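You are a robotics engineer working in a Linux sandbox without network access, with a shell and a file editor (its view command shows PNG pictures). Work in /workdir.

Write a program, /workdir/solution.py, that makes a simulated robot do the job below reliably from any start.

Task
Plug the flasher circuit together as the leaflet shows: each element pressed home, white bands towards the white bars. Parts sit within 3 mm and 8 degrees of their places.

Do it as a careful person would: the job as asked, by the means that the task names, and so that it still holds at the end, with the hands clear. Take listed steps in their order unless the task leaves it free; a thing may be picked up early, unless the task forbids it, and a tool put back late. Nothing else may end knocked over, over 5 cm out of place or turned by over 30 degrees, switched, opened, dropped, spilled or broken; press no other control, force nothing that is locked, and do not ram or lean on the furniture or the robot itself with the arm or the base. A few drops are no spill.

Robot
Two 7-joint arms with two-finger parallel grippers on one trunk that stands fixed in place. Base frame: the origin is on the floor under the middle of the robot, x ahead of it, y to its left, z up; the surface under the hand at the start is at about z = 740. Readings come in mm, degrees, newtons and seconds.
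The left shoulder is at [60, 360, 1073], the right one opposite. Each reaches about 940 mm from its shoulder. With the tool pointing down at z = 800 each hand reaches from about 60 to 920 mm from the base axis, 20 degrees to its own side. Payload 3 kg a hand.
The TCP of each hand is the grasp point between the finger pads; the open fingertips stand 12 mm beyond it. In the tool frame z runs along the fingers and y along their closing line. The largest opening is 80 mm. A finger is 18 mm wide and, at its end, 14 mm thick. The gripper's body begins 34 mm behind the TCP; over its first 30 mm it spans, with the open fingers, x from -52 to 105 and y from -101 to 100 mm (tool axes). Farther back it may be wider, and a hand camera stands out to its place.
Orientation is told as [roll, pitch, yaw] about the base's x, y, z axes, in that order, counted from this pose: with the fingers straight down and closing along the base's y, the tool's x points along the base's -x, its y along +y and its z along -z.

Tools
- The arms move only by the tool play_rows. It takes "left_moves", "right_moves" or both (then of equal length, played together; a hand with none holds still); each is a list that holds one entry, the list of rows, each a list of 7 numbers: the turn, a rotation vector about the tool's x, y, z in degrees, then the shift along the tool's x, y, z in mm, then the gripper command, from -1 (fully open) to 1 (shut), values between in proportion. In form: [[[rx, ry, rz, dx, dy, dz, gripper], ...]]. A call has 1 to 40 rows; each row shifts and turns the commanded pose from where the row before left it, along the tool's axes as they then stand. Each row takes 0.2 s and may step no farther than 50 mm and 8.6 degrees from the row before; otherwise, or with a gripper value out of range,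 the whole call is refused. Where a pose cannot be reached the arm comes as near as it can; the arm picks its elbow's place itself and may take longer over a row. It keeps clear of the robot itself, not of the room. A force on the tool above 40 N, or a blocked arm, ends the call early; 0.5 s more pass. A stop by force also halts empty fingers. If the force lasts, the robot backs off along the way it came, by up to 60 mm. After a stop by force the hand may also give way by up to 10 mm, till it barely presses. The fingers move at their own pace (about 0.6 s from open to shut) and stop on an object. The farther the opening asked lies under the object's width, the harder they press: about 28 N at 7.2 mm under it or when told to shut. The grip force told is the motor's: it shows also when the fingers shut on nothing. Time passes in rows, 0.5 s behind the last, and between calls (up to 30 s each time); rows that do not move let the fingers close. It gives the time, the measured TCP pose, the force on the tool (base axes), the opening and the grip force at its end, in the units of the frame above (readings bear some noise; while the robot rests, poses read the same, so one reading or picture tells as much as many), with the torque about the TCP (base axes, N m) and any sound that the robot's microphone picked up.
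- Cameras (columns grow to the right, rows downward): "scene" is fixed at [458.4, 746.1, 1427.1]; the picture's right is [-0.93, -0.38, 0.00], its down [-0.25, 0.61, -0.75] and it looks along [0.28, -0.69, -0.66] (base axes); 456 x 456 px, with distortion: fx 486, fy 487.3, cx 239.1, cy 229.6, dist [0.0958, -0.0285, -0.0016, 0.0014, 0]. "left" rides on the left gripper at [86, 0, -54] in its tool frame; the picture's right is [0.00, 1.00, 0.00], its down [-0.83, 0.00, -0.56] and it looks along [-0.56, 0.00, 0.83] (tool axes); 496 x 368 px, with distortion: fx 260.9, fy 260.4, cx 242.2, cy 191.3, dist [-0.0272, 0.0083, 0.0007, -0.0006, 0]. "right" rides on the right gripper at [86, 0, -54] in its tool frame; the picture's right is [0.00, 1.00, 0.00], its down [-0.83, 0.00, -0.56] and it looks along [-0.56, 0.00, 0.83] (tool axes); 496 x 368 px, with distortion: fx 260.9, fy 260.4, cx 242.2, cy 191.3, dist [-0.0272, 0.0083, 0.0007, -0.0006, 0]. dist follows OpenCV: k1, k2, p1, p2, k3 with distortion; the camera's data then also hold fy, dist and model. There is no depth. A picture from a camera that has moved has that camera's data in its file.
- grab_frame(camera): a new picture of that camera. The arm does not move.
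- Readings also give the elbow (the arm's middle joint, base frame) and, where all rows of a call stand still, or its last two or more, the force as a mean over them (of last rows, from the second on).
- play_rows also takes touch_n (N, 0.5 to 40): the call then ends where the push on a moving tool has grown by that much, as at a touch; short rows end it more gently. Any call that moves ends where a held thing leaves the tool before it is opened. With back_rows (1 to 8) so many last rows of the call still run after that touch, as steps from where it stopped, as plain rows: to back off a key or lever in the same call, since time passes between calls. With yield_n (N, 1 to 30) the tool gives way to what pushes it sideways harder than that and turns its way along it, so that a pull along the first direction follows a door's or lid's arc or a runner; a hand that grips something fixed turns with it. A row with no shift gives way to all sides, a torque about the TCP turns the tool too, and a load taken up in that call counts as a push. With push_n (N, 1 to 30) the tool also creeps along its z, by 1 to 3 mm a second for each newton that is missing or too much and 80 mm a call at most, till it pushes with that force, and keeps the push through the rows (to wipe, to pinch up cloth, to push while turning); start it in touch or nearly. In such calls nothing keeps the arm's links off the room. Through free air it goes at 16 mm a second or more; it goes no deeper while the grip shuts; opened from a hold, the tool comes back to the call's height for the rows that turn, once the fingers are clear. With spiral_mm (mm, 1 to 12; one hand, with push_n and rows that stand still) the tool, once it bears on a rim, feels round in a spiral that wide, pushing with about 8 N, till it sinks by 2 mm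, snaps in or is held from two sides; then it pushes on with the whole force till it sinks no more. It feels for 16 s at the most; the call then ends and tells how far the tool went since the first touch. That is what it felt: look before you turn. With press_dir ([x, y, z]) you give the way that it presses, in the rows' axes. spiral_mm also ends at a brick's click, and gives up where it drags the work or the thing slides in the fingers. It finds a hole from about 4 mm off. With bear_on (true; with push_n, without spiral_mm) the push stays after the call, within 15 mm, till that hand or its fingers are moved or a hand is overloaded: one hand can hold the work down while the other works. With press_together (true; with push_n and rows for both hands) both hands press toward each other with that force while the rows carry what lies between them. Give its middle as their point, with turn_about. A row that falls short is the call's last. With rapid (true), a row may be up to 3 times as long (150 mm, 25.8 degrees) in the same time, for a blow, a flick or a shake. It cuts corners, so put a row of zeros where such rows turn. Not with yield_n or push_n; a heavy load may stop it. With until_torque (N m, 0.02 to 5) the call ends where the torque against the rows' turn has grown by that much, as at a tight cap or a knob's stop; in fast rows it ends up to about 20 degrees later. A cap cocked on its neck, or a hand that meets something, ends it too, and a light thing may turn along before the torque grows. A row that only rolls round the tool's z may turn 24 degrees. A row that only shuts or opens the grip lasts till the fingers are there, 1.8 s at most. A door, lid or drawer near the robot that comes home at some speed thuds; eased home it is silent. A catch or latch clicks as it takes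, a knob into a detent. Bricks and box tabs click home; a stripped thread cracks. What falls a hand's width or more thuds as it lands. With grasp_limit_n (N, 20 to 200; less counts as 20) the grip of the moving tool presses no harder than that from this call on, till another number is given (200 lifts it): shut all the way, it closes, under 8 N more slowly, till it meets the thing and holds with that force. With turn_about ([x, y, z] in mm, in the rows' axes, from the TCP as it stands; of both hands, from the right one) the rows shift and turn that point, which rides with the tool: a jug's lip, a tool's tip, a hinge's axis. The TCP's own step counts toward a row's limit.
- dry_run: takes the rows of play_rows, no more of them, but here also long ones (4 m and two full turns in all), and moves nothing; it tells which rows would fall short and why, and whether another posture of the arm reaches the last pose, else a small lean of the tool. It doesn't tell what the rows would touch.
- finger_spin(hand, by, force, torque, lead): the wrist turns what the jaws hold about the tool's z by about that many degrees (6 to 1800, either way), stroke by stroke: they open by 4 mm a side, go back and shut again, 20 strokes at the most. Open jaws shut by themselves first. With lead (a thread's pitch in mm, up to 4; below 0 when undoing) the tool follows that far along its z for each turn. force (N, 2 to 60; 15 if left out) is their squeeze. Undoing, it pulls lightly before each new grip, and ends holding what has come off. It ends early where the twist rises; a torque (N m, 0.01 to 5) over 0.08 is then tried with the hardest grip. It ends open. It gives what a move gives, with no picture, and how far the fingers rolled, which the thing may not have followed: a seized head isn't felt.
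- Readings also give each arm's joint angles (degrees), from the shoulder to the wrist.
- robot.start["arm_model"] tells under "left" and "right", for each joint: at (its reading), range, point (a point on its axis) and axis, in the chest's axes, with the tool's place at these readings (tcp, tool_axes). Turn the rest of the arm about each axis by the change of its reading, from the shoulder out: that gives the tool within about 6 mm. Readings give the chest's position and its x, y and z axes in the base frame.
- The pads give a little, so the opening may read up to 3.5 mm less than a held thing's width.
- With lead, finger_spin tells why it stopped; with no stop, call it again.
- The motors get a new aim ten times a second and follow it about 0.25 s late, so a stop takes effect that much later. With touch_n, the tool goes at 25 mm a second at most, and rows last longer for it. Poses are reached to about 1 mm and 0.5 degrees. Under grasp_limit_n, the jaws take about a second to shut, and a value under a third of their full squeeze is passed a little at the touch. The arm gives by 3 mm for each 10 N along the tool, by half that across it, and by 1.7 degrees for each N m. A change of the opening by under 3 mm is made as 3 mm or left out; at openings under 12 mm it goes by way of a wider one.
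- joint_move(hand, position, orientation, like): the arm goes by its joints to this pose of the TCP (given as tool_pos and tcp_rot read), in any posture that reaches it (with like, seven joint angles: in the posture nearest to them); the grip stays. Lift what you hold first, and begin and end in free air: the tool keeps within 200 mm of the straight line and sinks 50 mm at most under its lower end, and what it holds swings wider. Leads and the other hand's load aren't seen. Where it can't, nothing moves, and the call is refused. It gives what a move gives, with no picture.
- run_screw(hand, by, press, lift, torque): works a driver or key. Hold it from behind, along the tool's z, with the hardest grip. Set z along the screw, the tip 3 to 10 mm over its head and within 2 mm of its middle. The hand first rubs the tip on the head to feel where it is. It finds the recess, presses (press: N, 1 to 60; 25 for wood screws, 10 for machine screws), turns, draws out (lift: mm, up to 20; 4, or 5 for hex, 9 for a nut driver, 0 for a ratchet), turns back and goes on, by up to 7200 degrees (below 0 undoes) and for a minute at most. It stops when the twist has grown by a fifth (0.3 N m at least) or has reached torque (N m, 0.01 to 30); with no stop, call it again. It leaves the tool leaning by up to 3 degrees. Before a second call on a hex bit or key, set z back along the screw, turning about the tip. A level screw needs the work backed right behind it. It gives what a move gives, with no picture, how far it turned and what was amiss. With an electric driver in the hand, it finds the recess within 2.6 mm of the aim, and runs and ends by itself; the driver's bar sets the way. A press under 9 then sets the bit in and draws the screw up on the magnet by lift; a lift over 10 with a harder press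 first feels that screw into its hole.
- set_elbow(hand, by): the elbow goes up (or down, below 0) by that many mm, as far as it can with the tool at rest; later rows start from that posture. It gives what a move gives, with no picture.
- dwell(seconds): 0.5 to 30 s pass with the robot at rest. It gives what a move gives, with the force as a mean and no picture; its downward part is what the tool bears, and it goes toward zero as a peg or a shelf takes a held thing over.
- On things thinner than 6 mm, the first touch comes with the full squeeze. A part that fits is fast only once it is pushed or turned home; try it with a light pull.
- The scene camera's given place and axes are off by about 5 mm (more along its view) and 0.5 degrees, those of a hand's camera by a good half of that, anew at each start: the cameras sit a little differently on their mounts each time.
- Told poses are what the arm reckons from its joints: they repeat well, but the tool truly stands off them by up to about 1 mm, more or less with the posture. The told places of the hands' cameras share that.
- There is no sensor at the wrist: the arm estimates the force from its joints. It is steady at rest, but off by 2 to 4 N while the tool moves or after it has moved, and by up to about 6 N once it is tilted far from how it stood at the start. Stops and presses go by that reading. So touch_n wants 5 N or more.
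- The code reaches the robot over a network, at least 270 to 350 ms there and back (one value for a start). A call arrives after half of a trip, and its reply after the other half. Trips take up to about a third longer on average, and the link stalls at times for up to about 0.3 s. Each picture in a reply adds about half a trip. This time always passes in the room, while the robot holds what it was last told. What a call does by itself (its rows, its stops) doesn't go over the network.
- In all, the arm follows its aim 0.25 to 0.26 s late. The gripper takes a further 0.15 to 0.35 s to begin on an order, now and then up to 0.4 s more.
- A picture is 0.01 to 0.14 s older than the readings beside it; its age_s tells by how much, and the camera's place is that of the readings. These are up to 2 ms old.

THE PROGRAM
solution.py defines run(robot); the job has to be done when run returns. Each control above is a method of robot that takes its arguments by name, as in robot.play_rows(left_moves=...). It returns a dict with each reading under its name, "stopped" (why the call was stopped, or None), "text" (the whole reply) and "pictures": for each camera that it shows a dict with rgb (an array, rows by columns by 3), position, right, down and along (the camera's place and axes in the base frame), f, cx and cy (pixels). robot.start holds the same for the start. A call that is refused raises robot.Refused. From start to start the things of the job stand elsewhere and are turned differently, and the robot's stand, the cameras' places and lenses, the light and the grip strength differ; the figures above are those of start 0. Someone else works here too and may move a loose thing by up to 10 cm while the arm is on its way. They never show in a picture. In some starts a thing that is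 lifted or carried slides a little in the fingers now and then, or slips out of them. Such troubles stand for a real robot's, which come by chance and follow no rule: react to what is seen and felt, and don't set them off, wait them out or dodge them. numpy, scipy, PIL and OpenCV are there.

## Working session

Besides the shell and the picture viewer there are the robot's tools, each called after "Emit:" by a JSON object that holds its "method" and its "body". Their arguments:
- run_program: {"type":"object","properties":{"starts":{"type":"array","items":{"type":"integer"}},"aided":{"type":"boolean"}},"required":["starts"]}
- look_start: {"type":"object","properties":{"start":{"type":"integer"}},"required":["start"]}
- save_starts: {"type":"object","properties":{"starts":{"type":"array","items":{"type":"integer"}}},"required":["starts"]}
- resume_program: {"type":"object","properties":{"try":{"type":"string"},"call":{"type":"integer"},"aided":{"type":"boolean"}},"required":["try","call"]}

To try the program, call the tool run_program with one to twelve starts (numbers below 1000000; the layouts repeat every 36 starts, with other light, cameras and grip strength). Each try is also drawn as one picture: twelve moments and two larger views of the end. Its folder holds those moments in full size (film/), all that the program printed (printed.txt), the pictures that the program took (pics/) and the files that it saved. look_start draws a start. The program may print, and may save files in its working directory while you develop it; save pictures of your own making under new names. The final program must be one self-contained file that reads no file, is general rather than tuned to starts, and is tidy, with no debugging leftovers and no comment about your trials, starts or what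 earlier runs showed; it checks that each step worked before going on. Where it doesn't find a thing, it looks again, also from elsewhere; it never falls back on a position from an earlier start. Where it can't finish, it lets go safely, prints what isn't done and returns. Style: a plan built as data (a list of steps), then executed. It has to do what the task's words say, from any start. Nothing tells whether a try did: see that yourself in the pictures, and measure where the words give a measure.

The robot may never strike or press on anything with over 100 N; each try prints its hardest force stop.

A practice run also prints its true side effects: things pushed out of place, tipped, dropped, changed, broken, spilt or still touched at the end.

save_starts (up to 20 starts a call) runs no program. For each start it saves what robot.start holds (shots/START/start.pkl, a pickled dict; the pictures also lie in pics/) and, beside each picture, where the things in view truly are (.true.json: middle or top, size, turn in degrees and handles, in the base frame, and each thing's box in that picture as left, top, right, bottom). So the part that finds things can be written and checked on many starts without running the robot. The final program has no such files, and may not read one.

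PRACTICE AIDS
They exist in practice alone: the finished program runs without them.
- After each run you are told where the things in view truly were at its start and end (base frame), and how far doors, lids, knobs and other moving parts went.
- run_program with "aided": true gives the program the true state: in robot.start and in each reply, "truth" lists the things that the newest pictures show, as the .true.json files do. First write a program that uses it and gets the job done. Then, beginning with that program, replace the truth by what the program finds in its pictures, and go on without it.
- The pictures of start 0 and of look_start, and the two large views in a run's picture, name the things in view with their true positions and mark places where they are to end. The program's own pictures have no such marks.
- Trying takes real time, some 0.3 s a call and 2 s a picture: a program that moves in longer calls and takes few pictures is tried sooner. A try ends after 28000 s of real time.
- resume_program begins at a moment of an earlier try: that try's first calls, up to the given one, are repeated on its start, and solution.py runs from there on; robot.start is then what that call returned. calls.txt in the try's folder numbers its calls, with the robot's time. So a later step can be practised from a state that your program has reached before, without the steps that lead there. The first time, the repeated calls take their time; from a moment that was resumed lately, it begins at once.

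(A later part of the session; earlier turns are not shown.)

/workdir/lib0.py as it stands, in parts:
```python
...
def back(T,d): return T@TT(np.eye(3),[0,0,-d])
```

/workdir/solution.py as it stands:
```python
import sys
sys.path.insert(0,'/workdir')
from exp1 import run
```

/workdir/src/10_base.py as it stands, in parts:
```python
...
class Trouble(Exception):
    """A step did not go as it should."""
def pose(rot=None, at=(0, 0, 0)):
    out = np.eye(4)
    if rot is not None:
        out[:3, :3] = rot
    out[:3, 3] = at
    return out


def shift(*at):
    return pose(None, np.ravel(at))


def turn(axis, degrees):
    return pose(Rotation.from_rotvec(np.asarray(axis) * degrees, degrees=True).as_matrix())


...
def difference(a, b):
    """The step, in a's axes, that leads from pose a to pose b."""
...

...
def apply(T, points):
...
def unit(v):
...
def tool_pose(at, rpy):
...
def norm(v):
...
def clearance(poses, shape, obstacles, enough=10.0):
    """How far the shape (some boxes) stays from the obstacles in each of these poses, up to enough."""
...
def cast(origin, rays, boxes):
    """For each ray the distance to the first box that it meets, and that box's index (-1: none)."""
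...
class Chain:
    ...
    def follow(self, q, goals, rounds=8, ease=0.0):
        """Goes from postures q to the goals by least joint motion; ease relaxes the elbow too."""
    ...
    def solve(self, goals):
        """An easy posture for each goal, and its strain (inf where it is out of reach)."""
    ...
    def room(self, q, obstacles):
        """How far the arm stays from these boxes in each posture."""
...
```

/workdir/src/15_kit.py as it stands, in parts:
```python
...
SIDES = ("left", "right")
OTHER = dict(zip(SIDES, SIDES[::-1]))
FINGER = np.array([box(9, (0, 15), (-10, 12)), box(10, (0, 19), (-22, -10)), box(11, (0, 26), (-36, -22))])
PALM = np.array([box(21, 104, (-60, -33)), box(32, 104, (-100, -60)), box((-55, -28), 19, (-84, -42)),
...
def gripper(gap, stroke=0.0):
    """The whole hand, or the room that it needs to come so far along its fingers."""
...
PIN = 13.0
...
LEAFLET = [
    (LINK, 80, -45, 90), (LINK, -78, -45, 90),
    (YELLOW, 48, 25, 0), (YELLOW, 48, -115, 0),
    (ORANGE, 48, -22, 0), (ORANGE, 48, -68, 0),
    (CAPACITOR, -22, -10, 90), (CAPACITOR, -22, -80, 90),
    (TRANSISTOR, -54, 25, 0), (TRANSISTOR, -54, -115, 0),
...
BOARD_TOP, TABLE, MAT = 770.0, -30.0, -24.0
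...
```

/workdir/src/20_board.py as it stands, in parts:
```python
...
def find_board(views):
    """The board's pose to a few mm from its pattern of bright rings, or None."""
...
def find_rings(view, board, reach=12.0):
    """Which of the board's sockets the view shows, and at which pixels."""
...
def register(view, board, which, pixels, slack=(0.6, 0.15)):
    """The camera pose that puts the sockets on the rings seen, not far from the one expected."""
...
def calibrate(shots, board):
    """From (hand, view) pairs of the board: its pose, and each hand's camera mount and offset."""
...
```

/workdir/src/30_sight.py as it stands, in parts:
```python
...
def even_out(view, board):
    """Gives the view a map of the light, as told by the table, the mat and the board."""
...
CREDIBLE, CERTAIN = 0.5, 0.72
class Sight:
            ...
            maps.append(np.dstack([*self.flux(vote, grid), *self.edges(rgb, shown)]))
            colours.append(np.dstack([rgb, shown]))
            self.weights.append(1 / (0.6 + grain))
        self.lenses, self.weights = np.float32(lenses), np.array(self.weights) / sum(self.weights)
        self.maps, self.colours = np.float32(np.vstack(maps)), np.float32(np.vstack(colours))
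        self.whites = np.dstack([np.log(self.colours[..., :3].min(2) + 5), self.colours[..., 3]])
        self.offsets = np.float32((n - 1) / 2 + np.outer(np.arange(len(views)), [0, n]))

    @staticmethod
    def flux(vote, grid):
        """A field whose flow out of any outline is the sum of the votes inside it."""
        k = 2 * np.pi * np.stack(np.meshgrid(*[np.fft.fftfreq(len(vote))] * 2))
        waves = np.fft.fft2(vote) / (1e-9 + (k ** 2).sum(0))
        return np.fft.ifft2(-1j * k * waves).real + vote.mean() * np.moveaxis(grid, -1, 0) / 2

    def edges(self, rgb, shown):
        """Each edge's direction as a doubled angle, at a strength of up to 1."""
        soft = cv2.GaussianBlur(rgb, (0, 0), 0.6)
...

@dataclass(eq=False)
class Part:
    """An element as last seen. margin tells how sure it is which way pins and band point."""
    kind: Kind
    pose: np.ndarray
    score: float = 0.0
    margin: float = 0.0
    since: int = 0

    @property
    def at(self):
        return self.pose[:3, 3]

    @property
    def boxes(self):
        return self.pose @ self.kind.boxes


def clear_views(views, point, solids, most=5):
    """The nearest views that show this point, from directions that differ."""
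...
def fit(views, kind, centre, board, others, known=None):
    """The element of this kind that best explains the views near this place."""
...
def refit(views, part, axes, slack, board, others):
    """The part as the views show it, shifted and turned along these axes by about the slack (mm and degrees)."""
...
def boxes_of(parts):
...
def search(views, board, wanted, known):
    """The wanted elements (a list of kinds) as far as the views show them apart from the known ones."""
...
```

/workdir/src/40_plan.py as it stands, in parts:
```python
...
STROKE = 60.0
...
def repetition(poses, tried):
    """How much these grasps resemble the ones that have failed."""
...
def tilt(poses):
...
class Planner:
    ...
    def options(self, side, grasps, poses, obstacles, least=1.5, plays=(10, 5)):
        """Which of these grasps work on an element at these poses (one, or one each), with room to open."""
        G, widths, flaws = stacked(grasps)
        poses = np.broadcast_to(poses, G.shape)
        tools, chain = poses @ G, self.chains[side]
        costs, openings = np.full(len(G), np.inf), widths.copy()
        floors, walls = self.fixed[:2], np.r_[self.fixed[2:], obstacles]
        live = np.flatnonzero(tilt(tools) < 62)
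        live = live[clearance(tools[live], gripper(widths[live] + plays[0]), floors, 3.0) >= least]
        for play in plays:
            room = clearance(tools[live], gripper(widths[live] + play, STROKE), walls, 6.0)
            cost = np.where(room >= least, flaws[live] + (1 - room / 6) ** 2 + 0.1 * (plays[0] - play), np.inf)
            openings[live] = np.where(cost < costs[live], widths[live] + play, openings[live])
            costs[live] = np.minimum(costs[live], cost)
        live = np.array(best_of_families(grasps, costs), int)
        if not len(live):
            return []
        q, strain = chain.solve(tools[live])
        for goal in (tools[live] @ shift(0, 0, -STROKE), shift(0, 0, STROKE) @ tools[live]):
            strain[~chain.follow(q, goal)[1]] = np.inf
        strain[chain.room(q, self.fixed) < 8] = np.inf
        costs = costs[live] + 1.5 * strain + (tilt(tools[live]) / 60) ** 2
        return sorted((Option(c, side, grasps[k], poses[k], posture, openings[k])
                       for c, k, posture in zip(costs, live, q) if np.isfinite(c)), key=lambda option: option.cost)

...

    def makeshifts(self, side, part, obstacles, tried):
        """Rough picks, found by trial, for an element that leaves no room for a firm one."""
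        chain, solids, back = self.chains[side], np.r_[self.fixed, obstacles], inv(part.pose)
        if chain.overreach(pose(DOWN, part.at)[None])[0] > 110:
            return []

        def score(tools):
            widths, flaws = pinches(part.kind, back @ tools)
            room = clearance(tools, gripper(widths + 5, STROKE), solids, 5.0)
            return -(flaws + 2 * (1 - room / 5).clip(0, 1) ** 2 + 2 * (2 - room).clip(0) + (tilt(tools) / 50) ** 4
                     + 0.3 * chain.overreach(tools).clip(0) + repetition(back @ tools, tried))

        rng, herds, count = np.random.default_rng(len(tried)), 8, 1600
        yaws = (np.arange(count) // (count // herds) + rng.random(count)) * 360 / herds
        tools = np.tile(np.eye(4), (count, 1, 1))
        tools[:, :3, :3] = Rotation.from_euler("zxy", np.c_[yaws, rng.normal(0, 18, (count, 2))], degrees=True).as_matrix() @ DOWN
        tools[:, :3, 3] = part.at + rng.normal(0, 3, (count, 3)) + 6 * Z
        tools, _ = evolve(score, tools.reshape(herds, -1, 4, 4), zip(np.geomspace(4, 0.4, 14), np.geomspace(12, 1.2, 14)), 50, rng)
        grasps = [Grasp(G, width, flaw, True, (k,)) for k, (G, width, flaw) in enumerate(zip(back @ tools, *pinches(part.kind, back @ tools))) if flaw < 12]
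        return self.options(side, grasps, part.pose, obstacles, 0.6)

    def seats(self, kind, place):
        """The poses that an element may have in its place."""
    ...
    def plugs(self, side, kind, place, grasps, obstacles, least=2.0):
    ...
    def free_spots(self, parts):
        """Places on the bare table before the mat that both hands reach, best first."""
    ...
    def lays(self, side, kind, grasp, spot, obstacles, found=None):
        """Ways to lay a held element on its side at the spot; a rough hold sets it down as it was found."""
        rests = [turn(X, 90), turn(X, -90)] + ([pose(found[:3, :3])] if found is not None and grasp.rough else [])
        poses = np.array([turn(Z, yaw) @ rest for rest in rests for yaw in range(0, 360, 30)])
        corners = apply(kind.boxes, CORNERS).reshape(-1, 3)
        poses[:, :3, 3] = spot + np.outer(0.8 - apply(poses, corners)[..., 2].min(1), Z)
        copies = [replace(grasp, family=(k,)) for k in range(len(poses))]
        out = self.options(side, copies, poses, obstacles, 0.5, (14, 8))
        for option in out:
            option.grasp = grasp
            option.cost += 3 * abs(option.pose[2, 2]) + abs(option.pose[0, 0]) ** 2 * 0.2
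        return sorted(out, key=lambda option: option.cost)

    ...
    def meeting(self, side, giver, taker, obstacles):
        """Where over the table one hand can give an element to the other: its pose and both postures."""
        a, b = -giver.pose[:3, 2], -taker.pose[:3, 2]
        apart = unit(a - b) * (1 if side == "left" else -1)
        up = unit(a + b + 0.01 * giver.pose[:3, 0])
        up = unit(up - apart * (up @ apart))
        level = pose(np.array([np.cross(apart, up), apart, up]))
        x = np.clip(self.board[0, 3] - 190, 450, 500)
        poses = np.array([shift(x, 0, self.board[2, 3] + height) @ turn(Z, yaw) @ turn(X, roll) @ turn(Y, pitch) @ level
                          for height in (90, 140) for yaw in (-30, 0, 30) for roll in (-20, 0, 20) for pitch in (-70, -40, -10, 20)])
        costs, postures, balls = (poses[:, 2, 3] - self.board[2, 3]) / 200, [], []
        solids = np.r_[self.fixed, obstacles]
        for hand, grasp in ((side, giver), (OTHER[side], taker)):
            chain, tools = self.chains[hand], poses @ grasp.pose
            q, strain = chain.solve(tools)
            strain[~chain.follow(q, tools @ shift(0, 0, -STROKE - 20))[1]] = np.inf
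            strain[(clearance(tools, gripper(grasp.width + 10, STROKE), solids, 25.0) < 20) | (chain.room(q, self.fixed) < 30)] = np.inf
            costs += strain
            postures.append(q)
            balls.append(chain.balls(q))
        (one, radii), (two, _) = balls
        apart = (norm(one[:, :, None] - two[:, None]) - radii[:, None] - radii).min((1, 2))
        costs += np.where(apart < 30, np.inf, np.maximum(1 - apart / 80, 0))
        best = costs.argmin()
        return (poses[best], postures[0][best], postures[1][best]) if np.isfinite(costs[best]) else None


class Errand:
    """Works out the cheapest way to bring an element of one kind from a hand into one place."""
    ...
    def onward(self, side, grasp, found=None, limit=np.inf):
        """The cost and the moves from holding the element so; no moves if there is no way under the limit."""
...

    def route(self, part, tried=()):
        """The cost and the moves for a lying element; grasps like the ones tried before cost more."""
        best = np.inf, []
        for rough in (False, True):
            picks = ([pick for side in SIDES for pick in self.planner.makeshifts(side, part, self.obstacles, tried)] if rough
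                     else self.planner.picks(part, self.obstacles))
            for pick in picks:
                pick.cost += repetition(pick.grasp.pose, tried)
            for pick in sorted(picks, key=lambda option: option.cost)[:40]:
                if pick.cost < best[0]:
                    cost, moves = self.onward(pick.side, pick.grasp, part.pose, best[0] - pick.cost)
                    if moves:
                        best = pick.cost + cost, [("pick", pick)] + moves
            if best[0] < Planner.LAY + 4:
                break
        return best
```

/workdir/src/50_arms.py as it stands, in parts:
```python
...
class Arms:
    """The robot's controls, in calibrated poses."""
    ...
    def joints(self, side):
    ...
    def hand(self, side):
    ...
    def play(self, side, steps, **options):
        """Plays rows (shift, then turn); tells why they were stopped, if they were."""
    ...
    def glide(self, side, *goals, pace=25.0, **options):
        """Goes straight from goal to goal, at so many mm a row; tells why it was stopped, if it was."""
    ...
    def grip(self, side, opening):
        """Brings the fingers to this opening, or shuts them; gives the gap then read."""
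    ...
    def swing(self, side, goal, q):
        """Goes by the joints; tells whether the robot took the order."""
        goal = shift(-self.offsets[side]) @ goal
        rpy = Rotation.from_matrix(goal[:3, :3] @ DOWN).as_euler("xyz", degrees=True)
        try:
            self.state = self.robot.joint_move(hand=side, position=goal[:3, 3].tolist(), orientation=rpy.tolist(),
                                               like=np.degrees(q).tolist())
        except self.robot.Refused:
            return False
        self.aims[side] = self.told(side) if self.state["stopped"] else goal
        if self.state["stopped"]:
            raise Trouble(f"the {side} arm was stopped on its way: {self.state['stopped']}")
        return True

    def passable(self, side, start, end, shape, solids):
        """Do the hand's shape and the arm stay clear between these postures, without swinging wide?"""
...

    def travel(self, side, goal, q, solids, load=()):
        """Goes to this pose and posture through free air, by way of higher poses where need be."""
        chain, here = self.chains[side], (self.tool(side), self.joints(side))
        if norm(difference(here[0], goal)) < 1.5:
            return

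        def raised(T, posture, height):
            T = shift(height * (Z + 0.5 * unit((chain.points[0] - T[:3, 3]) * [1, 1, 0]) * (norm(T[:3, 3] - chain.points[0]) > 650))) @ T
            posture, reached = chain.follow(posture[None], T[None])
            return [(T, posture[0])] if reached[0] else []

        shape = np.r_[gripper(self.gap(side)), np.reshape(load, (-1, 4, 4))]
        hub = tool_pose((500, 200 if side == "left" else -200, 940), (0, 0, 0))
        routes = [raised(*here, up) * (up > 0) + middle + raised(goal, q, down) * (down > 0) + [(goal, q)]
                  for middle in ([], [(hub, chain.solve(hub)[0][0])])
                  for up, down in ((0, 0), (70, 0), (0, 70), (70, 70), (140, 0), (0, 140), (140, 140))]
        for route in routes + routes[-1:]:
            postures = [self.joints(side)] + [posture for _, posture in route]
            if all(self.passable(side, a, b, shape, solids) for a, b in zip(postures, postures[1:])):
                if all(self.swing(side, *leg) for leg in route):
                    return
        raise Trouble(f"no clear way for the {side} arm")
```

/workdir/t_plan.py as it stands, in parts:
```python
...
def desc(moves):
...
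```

```bash
cd /workdir; head -32 runs/013_start15/calls.txt | tr '\n' ';'; python - <<'E'
import cv2,numpy as np
cv2.imwrite('v/a.png',np.vstack([cv2.imread(f'v/e{s}.png') for s in (1,15,31)]))
E
ls -la --time-style=full-iso runs/013_start1/pics | awk '{print $7,$9}' | grep png | cut -c1-8,19- | tr '\n' ' '; uptime
```

```text
1 2.4 s joint_move;2 4.3 s joint_move;3 8.0 s play_rows;4 9.7 s joint_move;5 13.2 s joint_move;6 16.6 s joint_move;7 19.7 s joint_move;8 23.1 s joint_move;9 27.0 s joint_move;10 30.8 s joint_move;11 33.8 s joint_move;12 36.7 s joint_move;13 38.9 s joint_move;14 41.5 s joint_move;15 43.0 s joint_move;16 45.6 s joint_move;17 48.9 s joint_move;18 50.8 s joint_move;19 53.6 s joint_move;20 57.0 s joint_move;21 59.0 s joint_move;22 60.3 s joint_move;23 62.9 s joint_move;24 66.2 s joint_move;25 68.1 s joint_move;26 70.7 s joint_move;27 73.8 s joint_move;28 75.8 s joint_move;29 78.5 s joint_move;30 80.3 s play_rows;31 81.5 s play_rows;32 89.8 s play_rows;00:00:00 000_left.png 00:00:00 000_right.png 00:00:00 000_scene.png 00:00:00 006_right.png 00:00:00 011_right.png 00:00:00 019_right.png 00:00:00 025_left.png 00:00:00 030_left.png 00:00:00 038_left.png 00:00:00 043_right.png 00:00:00 049_right.png 00:00:00 055_right.png 00:00:00 060_left.png 00:00:00 066_left.png 00:00:00 074_left.png 00:00:00 079_left.png 00:00:00 086_left.png 00:00:00 090_left.png 00:00:00 094_left.png 00:00:00 102_left.png 00:00:00 107_left.png 00:00:00 111_left.png 00:00:00 119_left.png  09:16:53 up  1:58,  0 users,  load average: 0.01, 0.08, 0.35
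```

View /workdir/v/a.png

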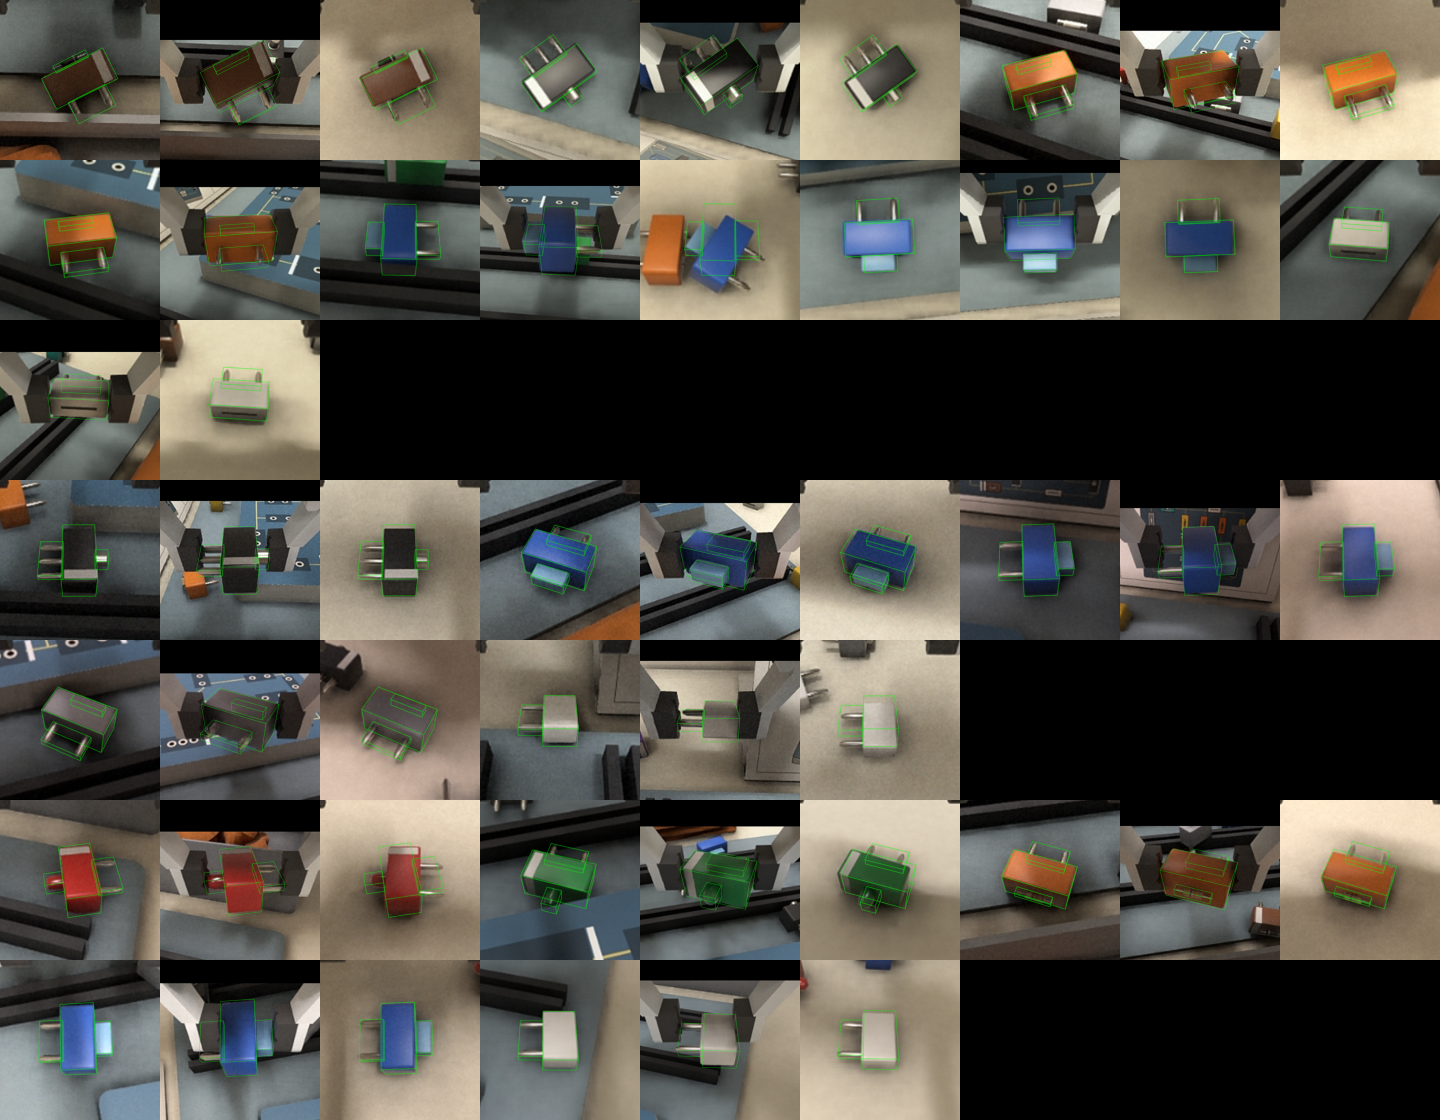

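```bash
cd /workdir; export OMP_NUM_THREADS=1; python - <<'E'
s=open('src/50_arms.py').read()
a=s.index('    def travel(')
s=s[:a]+'''    def raised(self, side, tool, q, height):
        """A pose and posture above these, and nearer to the shoulder if the arm is stretched; none if out of reach."""
        chain = self.chains[side]
        inward = chain.points[0] - tool[:3, 3]
        tool = shift(height * (Z + 0.5 * unit(inward * [1, 1, 0]) * (norm(inward) > 650))) @ tool
        q, reached = chain.follow(q[None], tool[None])
        return [(tool, q[0])] if height and reached[0] else []

    def travel(self, side, goal, q, solids, load=()):
        """Goes to this pose and posture through free air, by way of higher poses where need be."""
        if norm(difference(self.tool(side), goal)) < 1.5:
            return
        shape = np.r_[gripper(self.gap(side)), np.reshape(load, (-1, 4, 4))]
        hub = tool_pose((500, 200 * OUTWARD[side], 940), (0, 0, 0))
        for middle in ([], [(hub, self.chains[side].solve(hub)[0][0])]):
            for up, down in ((0, 0), (60, 0), (0, 60), (60, 60), (130, 0), (0, 130), (130, 130)):
                route = self.raised(side, self.tool(side), self.joints(side), up) + middle + self.raised(side, goal, q, down) + [(goal, q)]
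                postures = [self.joints(side)] + [posture for _, posture in route]
                if all(self.passable(side, a, b, shape, solids) for a, b in zip(postures, postures[1:])):
                    if all(self.swing(side, *leg) for leg in route):
                        return
                    break
        raise Trouble(f"no clear way for the {side} arm")
'''
s=s.replace('''        except self.robot.Refused:
            return False''','''        except self.robot.Refused as refusal:
            print(f"  the {side} arm refused a move: {refusal}")
            return False''')
open('src/50_arms.py','w').write(s)
s=open('src/15_kit.py').read()
s=s.replace('OTHER = dict(zip(SIDES, SIDES[::-1]))','OTHER = dict(zip(SIDES, SIDES[::-1]))\nOUTWARD = dict(zip(SIDES, (1, -1)))')
open('src/15_kit.py','w').write(s)
s=open('src/30_sight.py').read()
s=s.replace("    since: int = 0\n","    tried: tuple = ()\n")
s=s.replace('"""An element as last seen. margin tells how sure it is which way pins and band point."""','"""An element as last seen. margin tells how sure it is which way pins and band point; tried holds failed grasps."""')
open('src/30_sight.py','w').write(s)
s=open('src/40_plan.py').read()
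s=s.replace('''        costs = costs[live] + 1.5 * strain + (tilt(tools[live]) / 60) ** 2
''','''        across = np.maximum(-OUTWARD[side] * tools[live, 1, 3] - 100, 0)
        costs = costs[live] + 1.5 * strain + (tilt(tools[live]) / 60) ** 2 + np.where(across > 200, np.inf, (across / 120) ** 2)
''')
s=s.replace('''            option.cost += 3 * abs(option.pose[2, 2]) + abs(option.pose[0, 0]) ** 2 * 0.2''','''            option.cost += 3 * abs(option.pose[2, 2]) + 3 * abs(option.pose[2, 0]) + 0.2 * option.pose[0, 0] ** 2''')
s=s.replace('''    def route(self, part, tried=()):''','''    def route(self, part):''').replace("self.obstacles, tried)] if rough","self.obstacles)] if rough").replace("repetition(pick.grasp.pose, tried)","repetition(pick.grasp.pose, part.tried)")
s=s.replace("def makeshifts(self, side, part, obstacles, tried):","def makeshifts(self, side, part, obstacles):").replace("repetition(back @ tools, tried))","repetition(back @ tools, part.tried))").replace("default_rng(len(tried))","default_rng(len(part.tried))")
s=s.replace('''        apart = unit(a - b) * (1 if side == "left" else -1)''','''        apart = unit(a - b) * OUTWARD[side]''')
s=s.replace('''    @staticmethod
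    def takers''','''    def lookouts(self, side, point, distance, obstacles, count):
        """Tool poses and postures that show this point from directions that differ, and their cost."""
        chain, solids = self.chains[side], np.r_[self.fixed, obstacles]
        tools = np.array([aimed(point, distance + more, (0, pitch, yaw))
                          for more in (0, 50) for pitch in (-15, 0, 20) for yaw in range(-135, 136, 27)])
        q, strain = chain.solve(tools)
        eyes, spots = (tools @ MOUNT)[:, :3, 3], point + 7 * CORNERS + 4 * Z
        hidden = np.array([(cast(eye, unit(spots - eye), solids)[0] < norm(point - eye) - 22).mean() for eye in eyes])
        costs = strain + 4 * hidden + norm(eyes - point) / 100 + np.maximum(-OUTWARD[side] * tools[:, 1, 3] - 100, 0) / 60
        costs[(clearance(tools, gripper(80.0), solids, 25.0) < 20) | (chain.room(q, self.fixed) < 25)] = np.inf
        chosen, total = [], 0.0
        for _ in range(count):
            k = costs.argmin()
            total += min(costs[k], 9)
            if np.isfinite(costs[k]):
                chosen.append((tools[k], q[k]))
                costs = costs + 3 * np.exp(-(norm(unit(eyes - point) - unit(eyes[k] - point)) / 0.45) ** 2)
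        return total, sorted(chosen, key=lambda lookout: lookout[1][6])

    @staticmethod
    def takers''')
s=s.replace('''@dataclass(eq=False)
class Option:''','''def aimed(target, distance, rpy):
    """The tool pose, so oriented, whose camera looks at the target from this distance."""
    camera = tool_pose((0, 0, 0), rpy) @ MOUNT
    return tool_pose(target - distance * camera[:3, 2] - camera[:3, 3], rpy)


@dataclass(eq=False)
class Option:''')
open('src/40_plan.py','w').write(s)
E
cat > src/60_job.py <<'E'


# ---------------------------------------------------------------- the job

# Looks for the left hand (mirrored for the right): a point in the board's frame, the distance, the tool's orientation.
BOARD_LOOKS = [((-20, 20, 0), 210, (-30, 5, 0)), ((-30, 40, 0), 210, (0, 5, 45)), ((-30, 20, 0), 200, (0, -20, 0)),
               ((-10, 20, 0), 230, (0, 10, -10)), ((-30, 30, 0), 170, (0, 8, -80))]
TABLE_LOOKS = [((110, 80, MAT), 270, (0, 0, -15)), ((100, 270, MAT), 270, (0, 5, 0)), ((50, 270, MAT), 260, (0, 5, -70)),
               ((-50, 280, MAT), 260, (0, 22, 0)), ((-120, 270, MAT), 260, (0, 10, 60)), ((-200, 260, MAT), 260, (0, 25, 0)),
               ((-200, 70, MAT), 260, (0, 25, 0)), ((-180, 90, MAT), 260, (0, 10, -80))]
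CORNER_SPOTS = [(170, 230), (170, -230), (140, 0), (60, 330), (60, -330), (-90, 330), (-90, -330), (0, 170), (0, -170),
                (0, 0), (-230, 0), (-250, 250), (-250, -250)]

# How far an element may have strayed (mm and degrees): as it lies, as it is held (tool axes), as it is seated.
LYING, HELD, SEATED = np.array([[4, 4, 0.4, 0.7, 0.7, 6], [4, 0.4, 4, 0.6, 8, 0.6], [1.5, 1.5, 2.5, 3, 3, 3]])


class Job:
    """What is known of the elements, and the steps that change it."""

    def __init__(self, robot):
        self.arms, self.board, self.planner = Arms(robot), None, None
        self.loose, self.seated, self.views = [], {}, []
        self.holder, self.held, self.grasp = None, None, None

    # ------------------------------------------------------------ moving

    def parts(self, *but):
        return [part for part in self.loose + list(self.seated.values()) if part not in but]

    def solids(self):
        if self.planner is None:
            return np.array([box(1500, 1500, (0, 850))])
        return np.r_[self.planner.fixed, boxes_of(self.parts())]

    def load(self, side):
        return inv(self.grasp.pose) @ self.held.kind.boxes if side == self.holder else np.zeros((0, 4, 4))

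    def go(self, side, tool, q=None, alone=True):
        if alone:
            self.park(OTHER[side])
        if q is None:
            (q,), (strain,) = self.arms.chains[side].solve(tool)
            if not np.isfinite(strain):
                raise Trouble(f"out of the {side} arm's reach")
        self.arms.travel(side, tool, q, self.solids(), self.load(side))

    def park(self, side):
        self.go(side, tool_pose((420, 440 * OUTWARD[side], 980), (0, 0, 0)), alone=False)

    def hover(self, side, tool, q):
        """Goes to this pose, or as near above it as leaves room for a swing."""
        shape = np.r_[gripper(self.arms.gap(side)), self.load(side)]
        tools = np.array([shift(0, 0, up) @ tool for up in (0, 15, 30, 45, 60)])
        postures, reached = self.arms.chains[side].follow(np.tile(q, (len(tools), 1)), tools)
        best = (clearance(tools, shape, self.solids(), 10.0) - 100 * ~reached).argmax()
        self.go(side, tools[best], postures[best])

    def release(self, side, opening):
        """Opens the fingers and draws them back."""
        self.arms.grip(side, min(80.0, opening))
        if self.holder == side:
            self.holder = self.held = self.grasp = None
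        self.arms.glide(side, self.arms.tool(side) @ shift(0, 0, -STROKE))

    # ------------------------------------------------------------ seeing

    def look(self, side):
        view = self.arms.look(side)
        even_out(view, self.board)
        return view

    def tour(self, side, looks):
        """The views from those of these looks that can be reached."""
        mirror, views = np.array([1, OUTWARD[side], 1]), []
        self.arms.grip(side, 80)
        for point, distance, rpy in looks:
            try:
                self.go(side, aimed(apply(self.board, point * mirror), distance, rpy * mirror * OUTWARD[side]))
                views.append(self.look(side))
            except Trouble as trouble:
                print(f"  a look is left out: {trouble}")
        return views

    def close_ups(self, point, distance, count):
        """Views of a point from several directions."""
        ways = {side: self.planner.lookouts(side, point, distance, boxes_of(p for p in self.parts() if norm(p.at - point) > 15), count)
                for side in SIDES}
        side, views = min(SIDES, key=lambda side: ways[side][0] + abs(self.arms.tool(side)[1, 3]) / 300), []
        for tool, q in ways[side][1]:
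            try:
                self.go(side, tool, q)
                views.append(self.look(side))
            except Trouble as trouble:
                print(f"  a look is left out: {trouble}")
        return views

    def nearby(self, part):
        return boxes_of(other for other in self.parts(part) if norm(other.at - part.at) < 200)

    def missing(self):
        kinds = [kind for kind, *_ in LEAFLET]
        for part in self.parts() + [self.held] * (self.held is not None):
            kinds.remove(part.kind)
        return kinds

    def take_stock(self, views):
        """Forgets the elements that these views do not show where they were, and looks for all that are missing."""
        for part in list(self.loose):
            chosen = clear_views(views, part.at, np.r_[self.planner.fixed, self.nearby(part)])
            if len(chosen) >= 2:
                seen = refit(chosen, part, np.eye(3), LYING, self.board, self.nearby(part))
                if seen.score < 0.35 or norm(difference(part.pose, seen.pose) / [4, 4, 4, 9, 9, 9]) > 1:
                    self.loose.remove(part)
        if views and self.missing():
            found = search(views, self.board, self.missing(), self.parts())
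            self.loose += found
            for part in found:
                if part.score < CERTAIN or part.margin < 0.12:
                    self.examine(part)

    def examine(self, part):
        """Fits a lying element afresh to close views, or forgets it if they do not show it. Gives the views."""
        views = self.close_ups(part.at, 165, 3)
        if len(views) >= 2:
            seen = fit(views, part.kind, part.at, self.board, self.nearby(part), part.pose)
            print(f"  examined the {part.kind.name}: {seen.score:.2f} {seen.margin:.2f} {difference(part.pose, seen.pose).round()}")
            part.pose, part.score, part.margin = seen.pose, seen.score, seen.margin
            if part.score < 0.42 or any(norm(other.at - part.at) < 12 for other in self.parts(part)):
                self.loose.remove(part)
        return views

    def find(self, near=None, thorough=True):
        """Looks for the missing elements: round a place, then all over the table, then into every corner."""
        if self.missing() and near is not None:
            self.take_stock(self.close_ups(np.r_[near[:2], self.board[2, 3] + MAT], 250, 3))
        if self.missing():
            self.take_stock([view for side in SIDES for view in self.tour(side, TABLE_LOOKS + BOARD_LOOKS[2:4])])
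        for x, y in CORNER_SPOTS * thorough:
            if self.missing():
                self.take_stock(self.close_ups(apply(self.board, np.array([x, y, MAT])), 190, 3))

    def check_hold(self, views):
        """Learns from these views how the element sits in the fingers; tells whether it sits as a firm grasp should."""
        tool = views[0].tool
        expected = replace(self.held, pose=tool @ inv(self.grasp.pose))
        seen = refit(views, expected, tool[:3, :3], HELD, self.board, boxes_of(self.parts()))
        print(f"  in hand: {seen.score:.2f} {seen.margin:.2f} {difference(self.grasp.pose, inv(seen.pose) @ tool).round(1)}")
        self.grasp = replace(self.grasp, pose=inv(seen.pose) @ tool, rough=seen.score < 0.15 or seen.margin < -0.35)
        return not self.grasp.rough

    # ------------------------------------------------------------ handling one element

    def still_held(self):
        if self.arms.gap(self.holder) < 4:
            raise Trouble(f"the {self.held.kind.name} is not in the fingers")

    def pick(self, part, option):
        side, grasp, arms = option.side, option.grasp, self.arms
        arms.grip(side, option.opening)
        part.tried += (grasp.pose,)
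        self.hover(side, part.pose @ grasp.pose @ shift(0, 0, -STROKE), option.q)
        seen = refit([self.look(side)], part, np.eye(3), LYING, self.board, self.nearby(part))
        print(f"  before the pick: {seen.score:.2f} {seen.margin:.2f} {difference(part.pose, seen.pose).round(1)}")
        if seen.score > 0.3 and seen.margin > -0.15 and norm(difference(part.pose, seen.pose) / [7, 7, 7, 12, 12, 12]) < 1:
            part.pose = seen.pose
        elif len(part.tried) % 2:
            raise Trouble(f"the {part.kind.name} does not lie as expected")
        tool = part.pose @ grasp.pose
        if clearance(tool[None], gripper(option.opening, STROKE), np.r_[self.planner.fixed, self.nearby(part)])[0] < -0.7:
            raise Trouble(f"no room to grasp the {part.kind.name} so")
        arms.glide(side, tool @ shift(0, 0, -STROKE), tool, touch_n=8)
        if norm(difference(arms.tool(side), tool)[:3]) > 3.5:
            raise Trouble(f"the fingers did not get round the {part.kind.name}")
        gap = arms.grip(side, 0)
        self.loose.remove(part)
        self.holder, self.held = side, part
        self.grasp = replace(grasp, rough=grasp.rough or abs(gap + 0.6 - grasp.width) > 1.5)
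        self.still_held()
        arms.glide(side, shift(0, 0, STROKE) @ tool, pace=15)
        self.still_held()

    def hand_over(self, grasp):
        giver, taker, arms = self.holder, OTHER[self.holder], self.arms
        meeting = self.planner.meeting(giver, self.grasp, grasp, boxes_of(self.parts()))
        if meeting is None:
            raise Trouble("the hands find no way to meet")
        at, giver_q, taker_q = meeting
        self.go(giver, at @ self.grasp.pose, giver_q)
        self.still_held()
        arms.grip(taker, grasp.width + 10)
        ready = at @ grasp.pose @ shift(0, 0, -STROKE - 20)
        arms.travel(taker, ready, arms.chains[taker].follow(taker_q[None], ready[None])[0][0],
                    np.r_[self.solids(), arms.hand(giver), at @ self.held.kind.boxes])
        views = [self.look(giver), self.look(taker)]
        self.still_held()
        if not self.check_hold(views) or self.planner.takers(self.grasp, [grasp])[0] < 0.5:
            return
        tool = views[0].tool @ inv(self.grasp.pose) @ grasp.pose
        arms.glide(taker, tool @ shift(0, 0, -45))
        arms.glide(taker, tool, touch_n=8)
        if norm(difference(arms.tool(taker), tool)[:3]) > 3 or abs(arms.grip(taker, 0) + 0.6 - grasp.width) > 2:
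            self.release(taker, grasp.width + 10)
            raise Trouble(f"the {taker} hand did not get hold of the {self.held.kind.name}")
        opening, self.holder, self.grasp = self.grasp.width + 9, taker, grasp
        self.release(giver, opening)
        arms.travel(giver, *self.parking(giver), np.r_[self.solids(), arms.hand(taker), tool @ self.load(taker)])
        self.still_held()

    def lay(self, option):
        side, part, arms = self.holder, self.held, self.arms
        tool = option.pose @ self.grasp.pose
        self.hover(side, shift(0, 0, 45) @ tool, option.q)
        self.still_held()
        arms.glide(side, shift(0, 0, 45) @ tool, tool, touch_n=7)
        self.still_held()
        part.pose = shift(0, 0, -0.8) @ option.pose
        self.release(side, max(option.opening, arms.gap(side) + 8))
        self.loose.append(part)
        seen = refit([self.look(side)], part, np.eye(3), LYING, self.board, self.nearby(part))
        print(f"  laid: {seen.score:.2f} {seen.margin:.2f} {difference(part.pose, seen.pose).round(1)}")
        if seen.score > CERTAIN and seen.margin > 0.1 and abs(part.pose[2, 1]) > 0.99:
            part.pose = seen.pose
        else:
            self.examine(part)

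    def plug(self, option, step):
        side, arms, seat = self.holder, self.arms, option.pose
        self.hover(side, shift(0, 0, 45) @ seat @ self.grasp.pose, option.q)
        for force, spiral in ((22, 3), (26, 4), (30, 5)):
            self.still_held()
            view = self.look(side)
            if not self.check_hold([view]) or not self.planner.plugs(side, self.held.kind, place_of(step), [self.grasp], boxes_of(self.parts()), 0.0):
                return
            rings = find_rings(view, self.board, 3.0)
            error = register(view, self.board, *rings) @ inv(view.camera)
            tool = inv(error) @ seat @ self.grasp.pose
            arms.glide(side, shift(0, 0, 45) @ tool, shift(0, 0, PIN + 9) @ tool)
            self.still_held()
            arms.glide(side, shift(0, 0, PIN + 2.5) @ tool, touch_n=8)
            before = (arms.tool(side) - tool)[:3, 3]
            arms.play(side, np.zeros((3, 6)), push_n=force, spiral_mm=spiral, press_dir=(-tool[2, :3]).tolist())
            off = (arms.tool(side) @ inv(self.grasp.pose) - inv(error) @ seat)[:3, 3]
            print(f"  plug: rings {len(rings[0])} {(apply(error, seat[:3, 3]) - seat[:3, 3]).round(1)} from {before.round(1)} to {off.round(1)} {arms.state.get('heard')} {arms.state['time_s']} {arms.state['stopped']}")
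            self.still_held()
            if "snap" in str(arms.state.get("heard")) or (off[2] < 1 and norm(off[:2]) < 3.5):
                part = replace(self.held, pose=seat)
                self.release(side, option.opening)
                self.seated[step] = part
                return self.check_seat(step, [self.look(side)])
            arms.glide(side, shift(0, 0, 45) @ tool, pace=12)
        raise Trouble(f"the {self.held.kind.name} does not go home")

    def check_seat(self, step, views):
        """Takes an element off the list of seated ones if these views, and then closer ones, show it out of its seat."""
        part = self.seated[step]
        seen = refit(views, part, np.eye(3), SEATED, self.board, self.nearby(part))
        print(f"  seated: {seen.score:.2f} {seen.margin:.2f} {difference(part.pose, seen.pose).round(1)}")

    def parking(self, side):
        tool = tool_pose((420, 440 * OUTWARD[side], 980), (0, 0, 0))
        return tool, self.arms.chains[side].solve(tool)[0][0]

    def carry(self, errand, step=None):
        """Makes the cheapest next move with the held element, till it is out of the hands."""
        for _ in range(5):
            if self.held is None:
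                return
            cost, moves = errand.onward(self.holder, self.grasp, self.held.pose)
            if not moves:
                break
            move, how = moves[0]
            print(f"  {move} {cost:.1f} t={self.arms.state['time_s']}")
            {"pass": self.hand_over, "lay": self.lay, "plug": lambda option: self.plug(option, step)}[move](how)
        if self.held is not None:
            raise Trouble(f"no way on with the {self.held.kind.name}")

    def put_down(self):
        """Lays whatever is held on the free table."""
        for spot in self.planner.free_spots(self.parts())[:40:8]:
            for option in self.planner.lays(self.holder, self.held.kind, replace(self.grasp, rough=True), spot, boxes_of(self.parts()),
                                            self.arms.tool(self.holder) @ inv(self.grasp.pose))[:1]:
                return self.lay(option)
        raise Trouble("no place to lay it down")

    def recover(self, part):
        """After a trouble: frees the hands, and finds out anew how things lie."""
        arms, near = self.arms, part.at
        for side in SIDES:
            if side == self.holder and arms.gap(side) < 4:
                near, self.holder, self.held = arms.tool(side)[:3, 3], None, None
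            tool = arms.tool(side)
            if side != self.holder and clearance(tool[None], gripper(arms.gap(side)), np.r_[self.solids(), arms.hand(OTHER[side])], 25.0)[0] < 20:
                self.release(side, arms.gap(side) + 8 * (arms.openings[side] == 0))
            elif side == self.holder and tool[2, 3] < self.board[2, 3] + 55:
                arms.glide(side, shift(0, 0, 45) @ tool, pace=12)
        if self.held is not None:
            self.put_down()
        elif part in self.loose:
            views = self.examine(part)
            self.take_stock(views)
        self.find(near, thorough=False)

    def attempt(self, part, errand, moves, step=None):
        try:
            option = moves[0][1]
            print(f"{part.kind.name} at {apply(inv(self.board), part.at).round()}: {option.side} {option.grasp.family} {[move for move, _ in moves]} t={self.arms.state['time_s']} w={time.time() - T0:.0f}")
            self.pick(part, option)
            self.carry(errand, step)
        except Trouble as trouble:
            for _ in range(3):
                print(f"  TROUBLE {trouble}")
                try:
                    return self.recover(part)
                except Trouble as another:
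                    trouble = another
            raise trouble

    def set_aside(self, part):
        """Moves an element to the free table; tells whether there was a way."""
        errand = Errand(self.planner, part.kind, None, self.parts(part))
        moves = errand.route(part)[1]
        if moves:
            self.attempt(part, errand, moves)
        return bool(moves)

    # ------------------------------------------------------------ the plan's steps

    def find_the_board(self):
        views = []
        for x, y in ((540, 200), (600, 120), (480, 280)):
            for side in SIDES:
                self.go(side, tool_pose((x, y * OUTWARD[side], 1000), (0, 0, -25 * OUTWARD[side])), alone=False)
                views.append((side, self.arms.look(side)))
            self.board = find_board([view for _, view in views[-2:]])
            if self.board is not None:
                self.planner, self.views = Planner(self.arms.chains, self.board), views
                return
        raise Trouble("the board is not to be seen")

    def calibrate_cameras(self):
        arms, shots, others = self.arms, self.views, []
        for side in SIDES:
            shots += [(side, view) for view in self.tour(side, BOARD_LOOKS)]
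            others += [(side, view) for view in self.tour(side, TABLE_LOOKS)]
        self.board, arms.mounts, arms.offsets = calibrate(shots, self.board)
        self.planner, self.views = Planner(arms.chains, self.board), [view for _, view in shots + others]
        for side, view in shots + others:
            view.tool = shift(arms.offsets[side]) @ view.tool
            view.camera = view.tool @ arms.mounts[side]
            even_out(view, self.board)

    def find_the_elements(self):
        self.take_stock(self.views)
        self.views = []
        for x, y in CORNER_SPOTS:
            if self.missing():
                self.take_stock(self.close_ups(apply(self.board, np.array([x, y, MAT])), 190, 3))

    def make_room(self):
        """Sets aside the elements that the growing circuit would shut in."""
        for part in list(self.loose):
            if part in self.loose and (abs(apply(inv(self.board), part.at)[:2]) < (210, 260)).all():
                last = max(k for k, (kind, *_) in enumerate(LEAFLET) if kind is part.kind)
                built = [Part(LEAFLET[k][0], self.planner.seats(LEAFLET[k][0], place_of(k))[0]) for k in range(last)]
                later = Errand(self.planner, part.kind, None, built).route(part)[0]
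                if later > 10.5 and Errand(self.planner, part.kind, None, self.parts(part)).route(part)[0] < later - 1:
                    self.set_aside(part)

    def in_the_way(self, part, cost, step):
        """Another loose element that should be moved before this one goes to its place."""
        place = self.board @ place_of(step)
        for other in sorted(self.loose, key=lambda other: min(norm(other.at - part.at), norm(other.at - place[:3, 3])))[:5]:
            if other is not part:
                if norm(other.at - place[:3, 3]) < 55 and (abs(apply(inv(self.board), other.at)[:2]) < (105, 147)).all():
                    yield other
                elif cost > 12 and Errand(self.planner, part.kind, place_of(step), self.parts(part, other)).route(part)[0] < cost - 2:
                    yield other

    def place(self, step):
        kind = LEAFLET[step][0]
        for _ in range(9):
            if step in self.seated:
                return
            if all(part.kind is not kind for part in self.loose):
                self.find()
            routes = []
            for part in self.loose:
                if part.kind is kind:
                    errand = Errand(self.planner, kind, place_of(step), self.parts(part))
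                    routes.append((*errand.route(part), part, errand))
            if not routes:
                raise Trouble(f"no {kind.name} is to be seen")
            cost, moves, part, errand = min(routes, key=lambda route: route[0])
            if not any(self.set_aside(other) for other in self.in_the_way(part, cost, step)):
                if moves:
                    self.attempt(part, errand, moves, step)
                else:
                    part.tried += (np.zeros((4, 4)),)
                    self.take_stock(self.examine(part))
        if step not in self.seated:
            raise Trouble(f"the {kind.name} could not be plugged in")

    def withdraw(self):
        for side in SIDES:
            self.park(side)


def place_of(step):
    _, x, y, yaw = LEAFLET[step]
    return shift(x, y, 0) @ turn(Z, yaw)


PLAN = [
    (Job.find_the_board,),
    (Job.calibrate_cameras,),
    (Job.find_the_elements,),
    (Job.make_room,),
    *[(Job.place, step) for step in range(len(LEAFLET))],
    (Job.withdraw,),
]
import time
T0 = time.time()


def run(robot):
    job = Job(robot)
    for action, *arguments in PLAN:
        try:
            action(job, *arguments)
        except Trouble as trouble:
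            print(f"Not done: {trouble}")
            if job.planner is None or job.held is not None:
                break
    print(len(job.seated), "seated", time.time() - T0)
E
cat > build.py <<'E'
import glob
open('/workdir/solution.py','w').write(''.join(open(f).read() for f in sorted(glob.glob('/workdir/src/*.py'))))
E
python build.py; python -c "import solution"; cat > t.py <<'E'
from t_plan import *
for s in (0,15,31):
    pl,P=load(s);loose=list(P);t0=time.time()
    for k,(kind,*_) in enumerate(LEAFLET):
        p=next((p for p in loose if p.kind is kind));er=Errand(pl,kind,place_of(k),[o for o in P if o is not p])
        cost,moves=er.route(p);txt=''
        if moves[-1][0]=='lay':
            p.pose=shift(0,0,-.8)@moves[-1][1].pose;cost,moves=er.route(p);txt='relay '
        h,g=moves[0][1].side,moves[0][1].grasp
        for n,m in moves[1:]:
            if n=='pass':
                mt=pl.meeting(h,g,m,er.obstacles);txt+='NOMEET ' if mt is None else f'[{tilt(mt[0]@g.pose):.0f},{tilt(mt[0]@m.pose):.0f} z{mt[0][2,3]:.0f} r{pl.takers(g,[m])[0]:.0f} {m.family}] '
                h,g=OTHER[h],m
        print(s,kind.name[:6],f'{cost:.1f}',desc(moves),txt)
        loose.remove(p);p.pose=pl.seats(kind,place_of(k))[0]
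    print(time.time()-t0)
E
python t.py
```

```text
0 link 3.9 R(0,105,-1) pass plug0 [75,36 z860 r2 (1, 0, 1)] 
0 link 3.6 L(0,105,-1) pass plug0 relay [75,36 z860 r2 (1, 0, 1)] 
0 yellow 3.4 R(0,345,1) plug15 
0 yellow 3.4 L(0,135,1) pass plug0 [69,69 z860 r10 (1, 0, -1)] 
0 orange 2.8 R(0,240,1) pass plug0 relay [82,42 z860 r10 (1, 0, 1)] 
0 orange 2.5 R(0,240,1) pass plug0 relay [61,61 z860 r10 (1, 0, -1)] 
0 capaci 2.6 L(0,120,-1) pass plug0 relay [41,80 z860 r10 (1, 0, 1)] 
0 capaci 4.7 R(1,345,1) pass pass plug0 [60,60 z860 r7 (0, 240, 1)] [61,61 z860 r10 (1, 0, 1)] 
0 transi 2.6 L(0,120,-1) pass plug0 relay [61,61 z860 r10 (1, 0, -1)] 
0 transi 2.6 L(0,120,-1) pass plug0 relay [61,61 z860 r10 (1, 0, -1)] 
0 red la 2.7 R(0,120,-1) pass plug0 [61,61 z860 r10 (1, 0, 1)] 
0 green  4.4 L(1,0,1) pass pass plug0 [42,82 z860 r10 (0, 240, 1)] [82,42 z860 r10 (1, 0, 1)] 
0 key 3.8 R(0,105,-1) pass plug0 [75,36 z860 r2 (1, 0, -1)] 
0 fuse 7.7 R(0,255,-1) pass plug45 [51,51 z860 r3 (1, 315, -1)] 
0 supply 2.6 R(0,120,-1) pass plug0 relay [61,61 z860 r6 (1, 0, 1)] 
0 diode 3.4 R(0,105,-1) pass plug0 [75,36 z860 r2 (1, 0, -1)] 
16.970367908477783
15 link 3.6 L(0,105,-1) pass plug0 [75,36 z860 r2 (1, 0, 1)] 
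15 link 8.7 R~[1.  0.3 0. ] f1.1 t1 lay relay 
15 yellow 4.7 R(0,255,1) pass plug45 [73,34 z860 r3 (1, 45, 1)] 
15 yellow 6.3 R(0,105,-1) pass plug45 [53,53 z860 r3 (1, 45, 1)] 
15 orange 0.2 R(1,0,-1) plug0 
15 orange 5.0 R(0,255,1) pass plug45 [73,34 z860 r3 (1, 45, 1)] 
15 capaci 2.6 R(0,120,-1) pass plug0 relay [41,80 z860 r10 (1, 0, -1)] 
15 capaci 2.8 R(0,240,1) pass plug0 relay [61,61 z860 r10 (1, 0, -1)] 
15 transi 3.3 L(0,135,1) pass plug0 relay [73,73 z860 r10 (1, 0, 1)] 
15 transi 5.2 R(0,105,-1) pass plug0 [53,53 z860 r3 (1, 0, 1)] 
15 red la 2.6 R(0,120,-1) pass plug0 relay [61,61 z860 r10 (1, 0, 1)] 
15 green  0.3 R(1,0,1) plug0 
15 key 5.1 R(0,105,1) pass plug45 [51,51 z860 r3 (1, 45, 1)] 
15 fuse 3.3 R(0,225,-1) pass plug0 relay [73,73 z860 r10 (1, 0, 1)] 
15 supply 2.2 L(0,195,-1) pass plug0 [83,83 z860 r10 (1, 0, 1)] 
15 diode 3.4 R(0,105,-1) pass plug0 [75,36 z860 r2 (1, 0, -1)] 
14.844940423965454
31 link 3.9 R(0,105,-1) pass plug0 relay [75,36 z860 r2 (1, 0, -1)] 
31 link 3.6 R(0,105,-1) pass plug0 relay [75,36 z860 r2 (1, 0, -1)] 
31 yellow 4.0 L(0,135,1) pass plug15 [68,68 z860 r10 (1, 15, -1)] 
31 yellow 3.0 L(0,135,1) pass plug0 relay [73,73 z860 r10 (1, 0, 1)] 
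31 orange 3.0 R(0,135,1) pass plug0 relay [73,73 z860 r10 (1, 0, -1)] 
31 orange 4.7 L(0,105,-1) pass plug45 [73,34 z860 r3 (1, 45, 1)] 
31 capaci 3.7 L(0,255,1) pass plug0 [75,36 z860 r3 (1, 0, 1)] 
31 capaci 2.6 R(0,240,1) pass plug0 relay [61,61 z860 r10 (1, 0, -1)] 
31 transi 4.0 L(0,105,-1) pass plug0 [75,36 z860 r2 (1, 0, 1)] 
31 transi 0.8 R(1,15,1) plug15 
31 red la 3.0 R(0,135,1) pass plug0 relay [73,73 z860 r10 (1, 0, -1)] 
31 green  3.0 R(0,135,1) pass plug0 relay [73,73 z860 r10 (1, 0, -1)] 
31 key 3.0 R(0,225,-1) pass plug0 relay [69,69 z860 r10 (1, 0, -1)] 
31 fuse 3.3 L(0,345,-1) plug15 
31 supply 2.8 R(0,120,-1) pass plug0 relay [41,80 z860 r4 (1, 0, -1)] 
31 diode 4.6 R(0,105,1) pass plug45 [51,51 z860 r3 (1, 45, 1)] 
14.675894260406494
```

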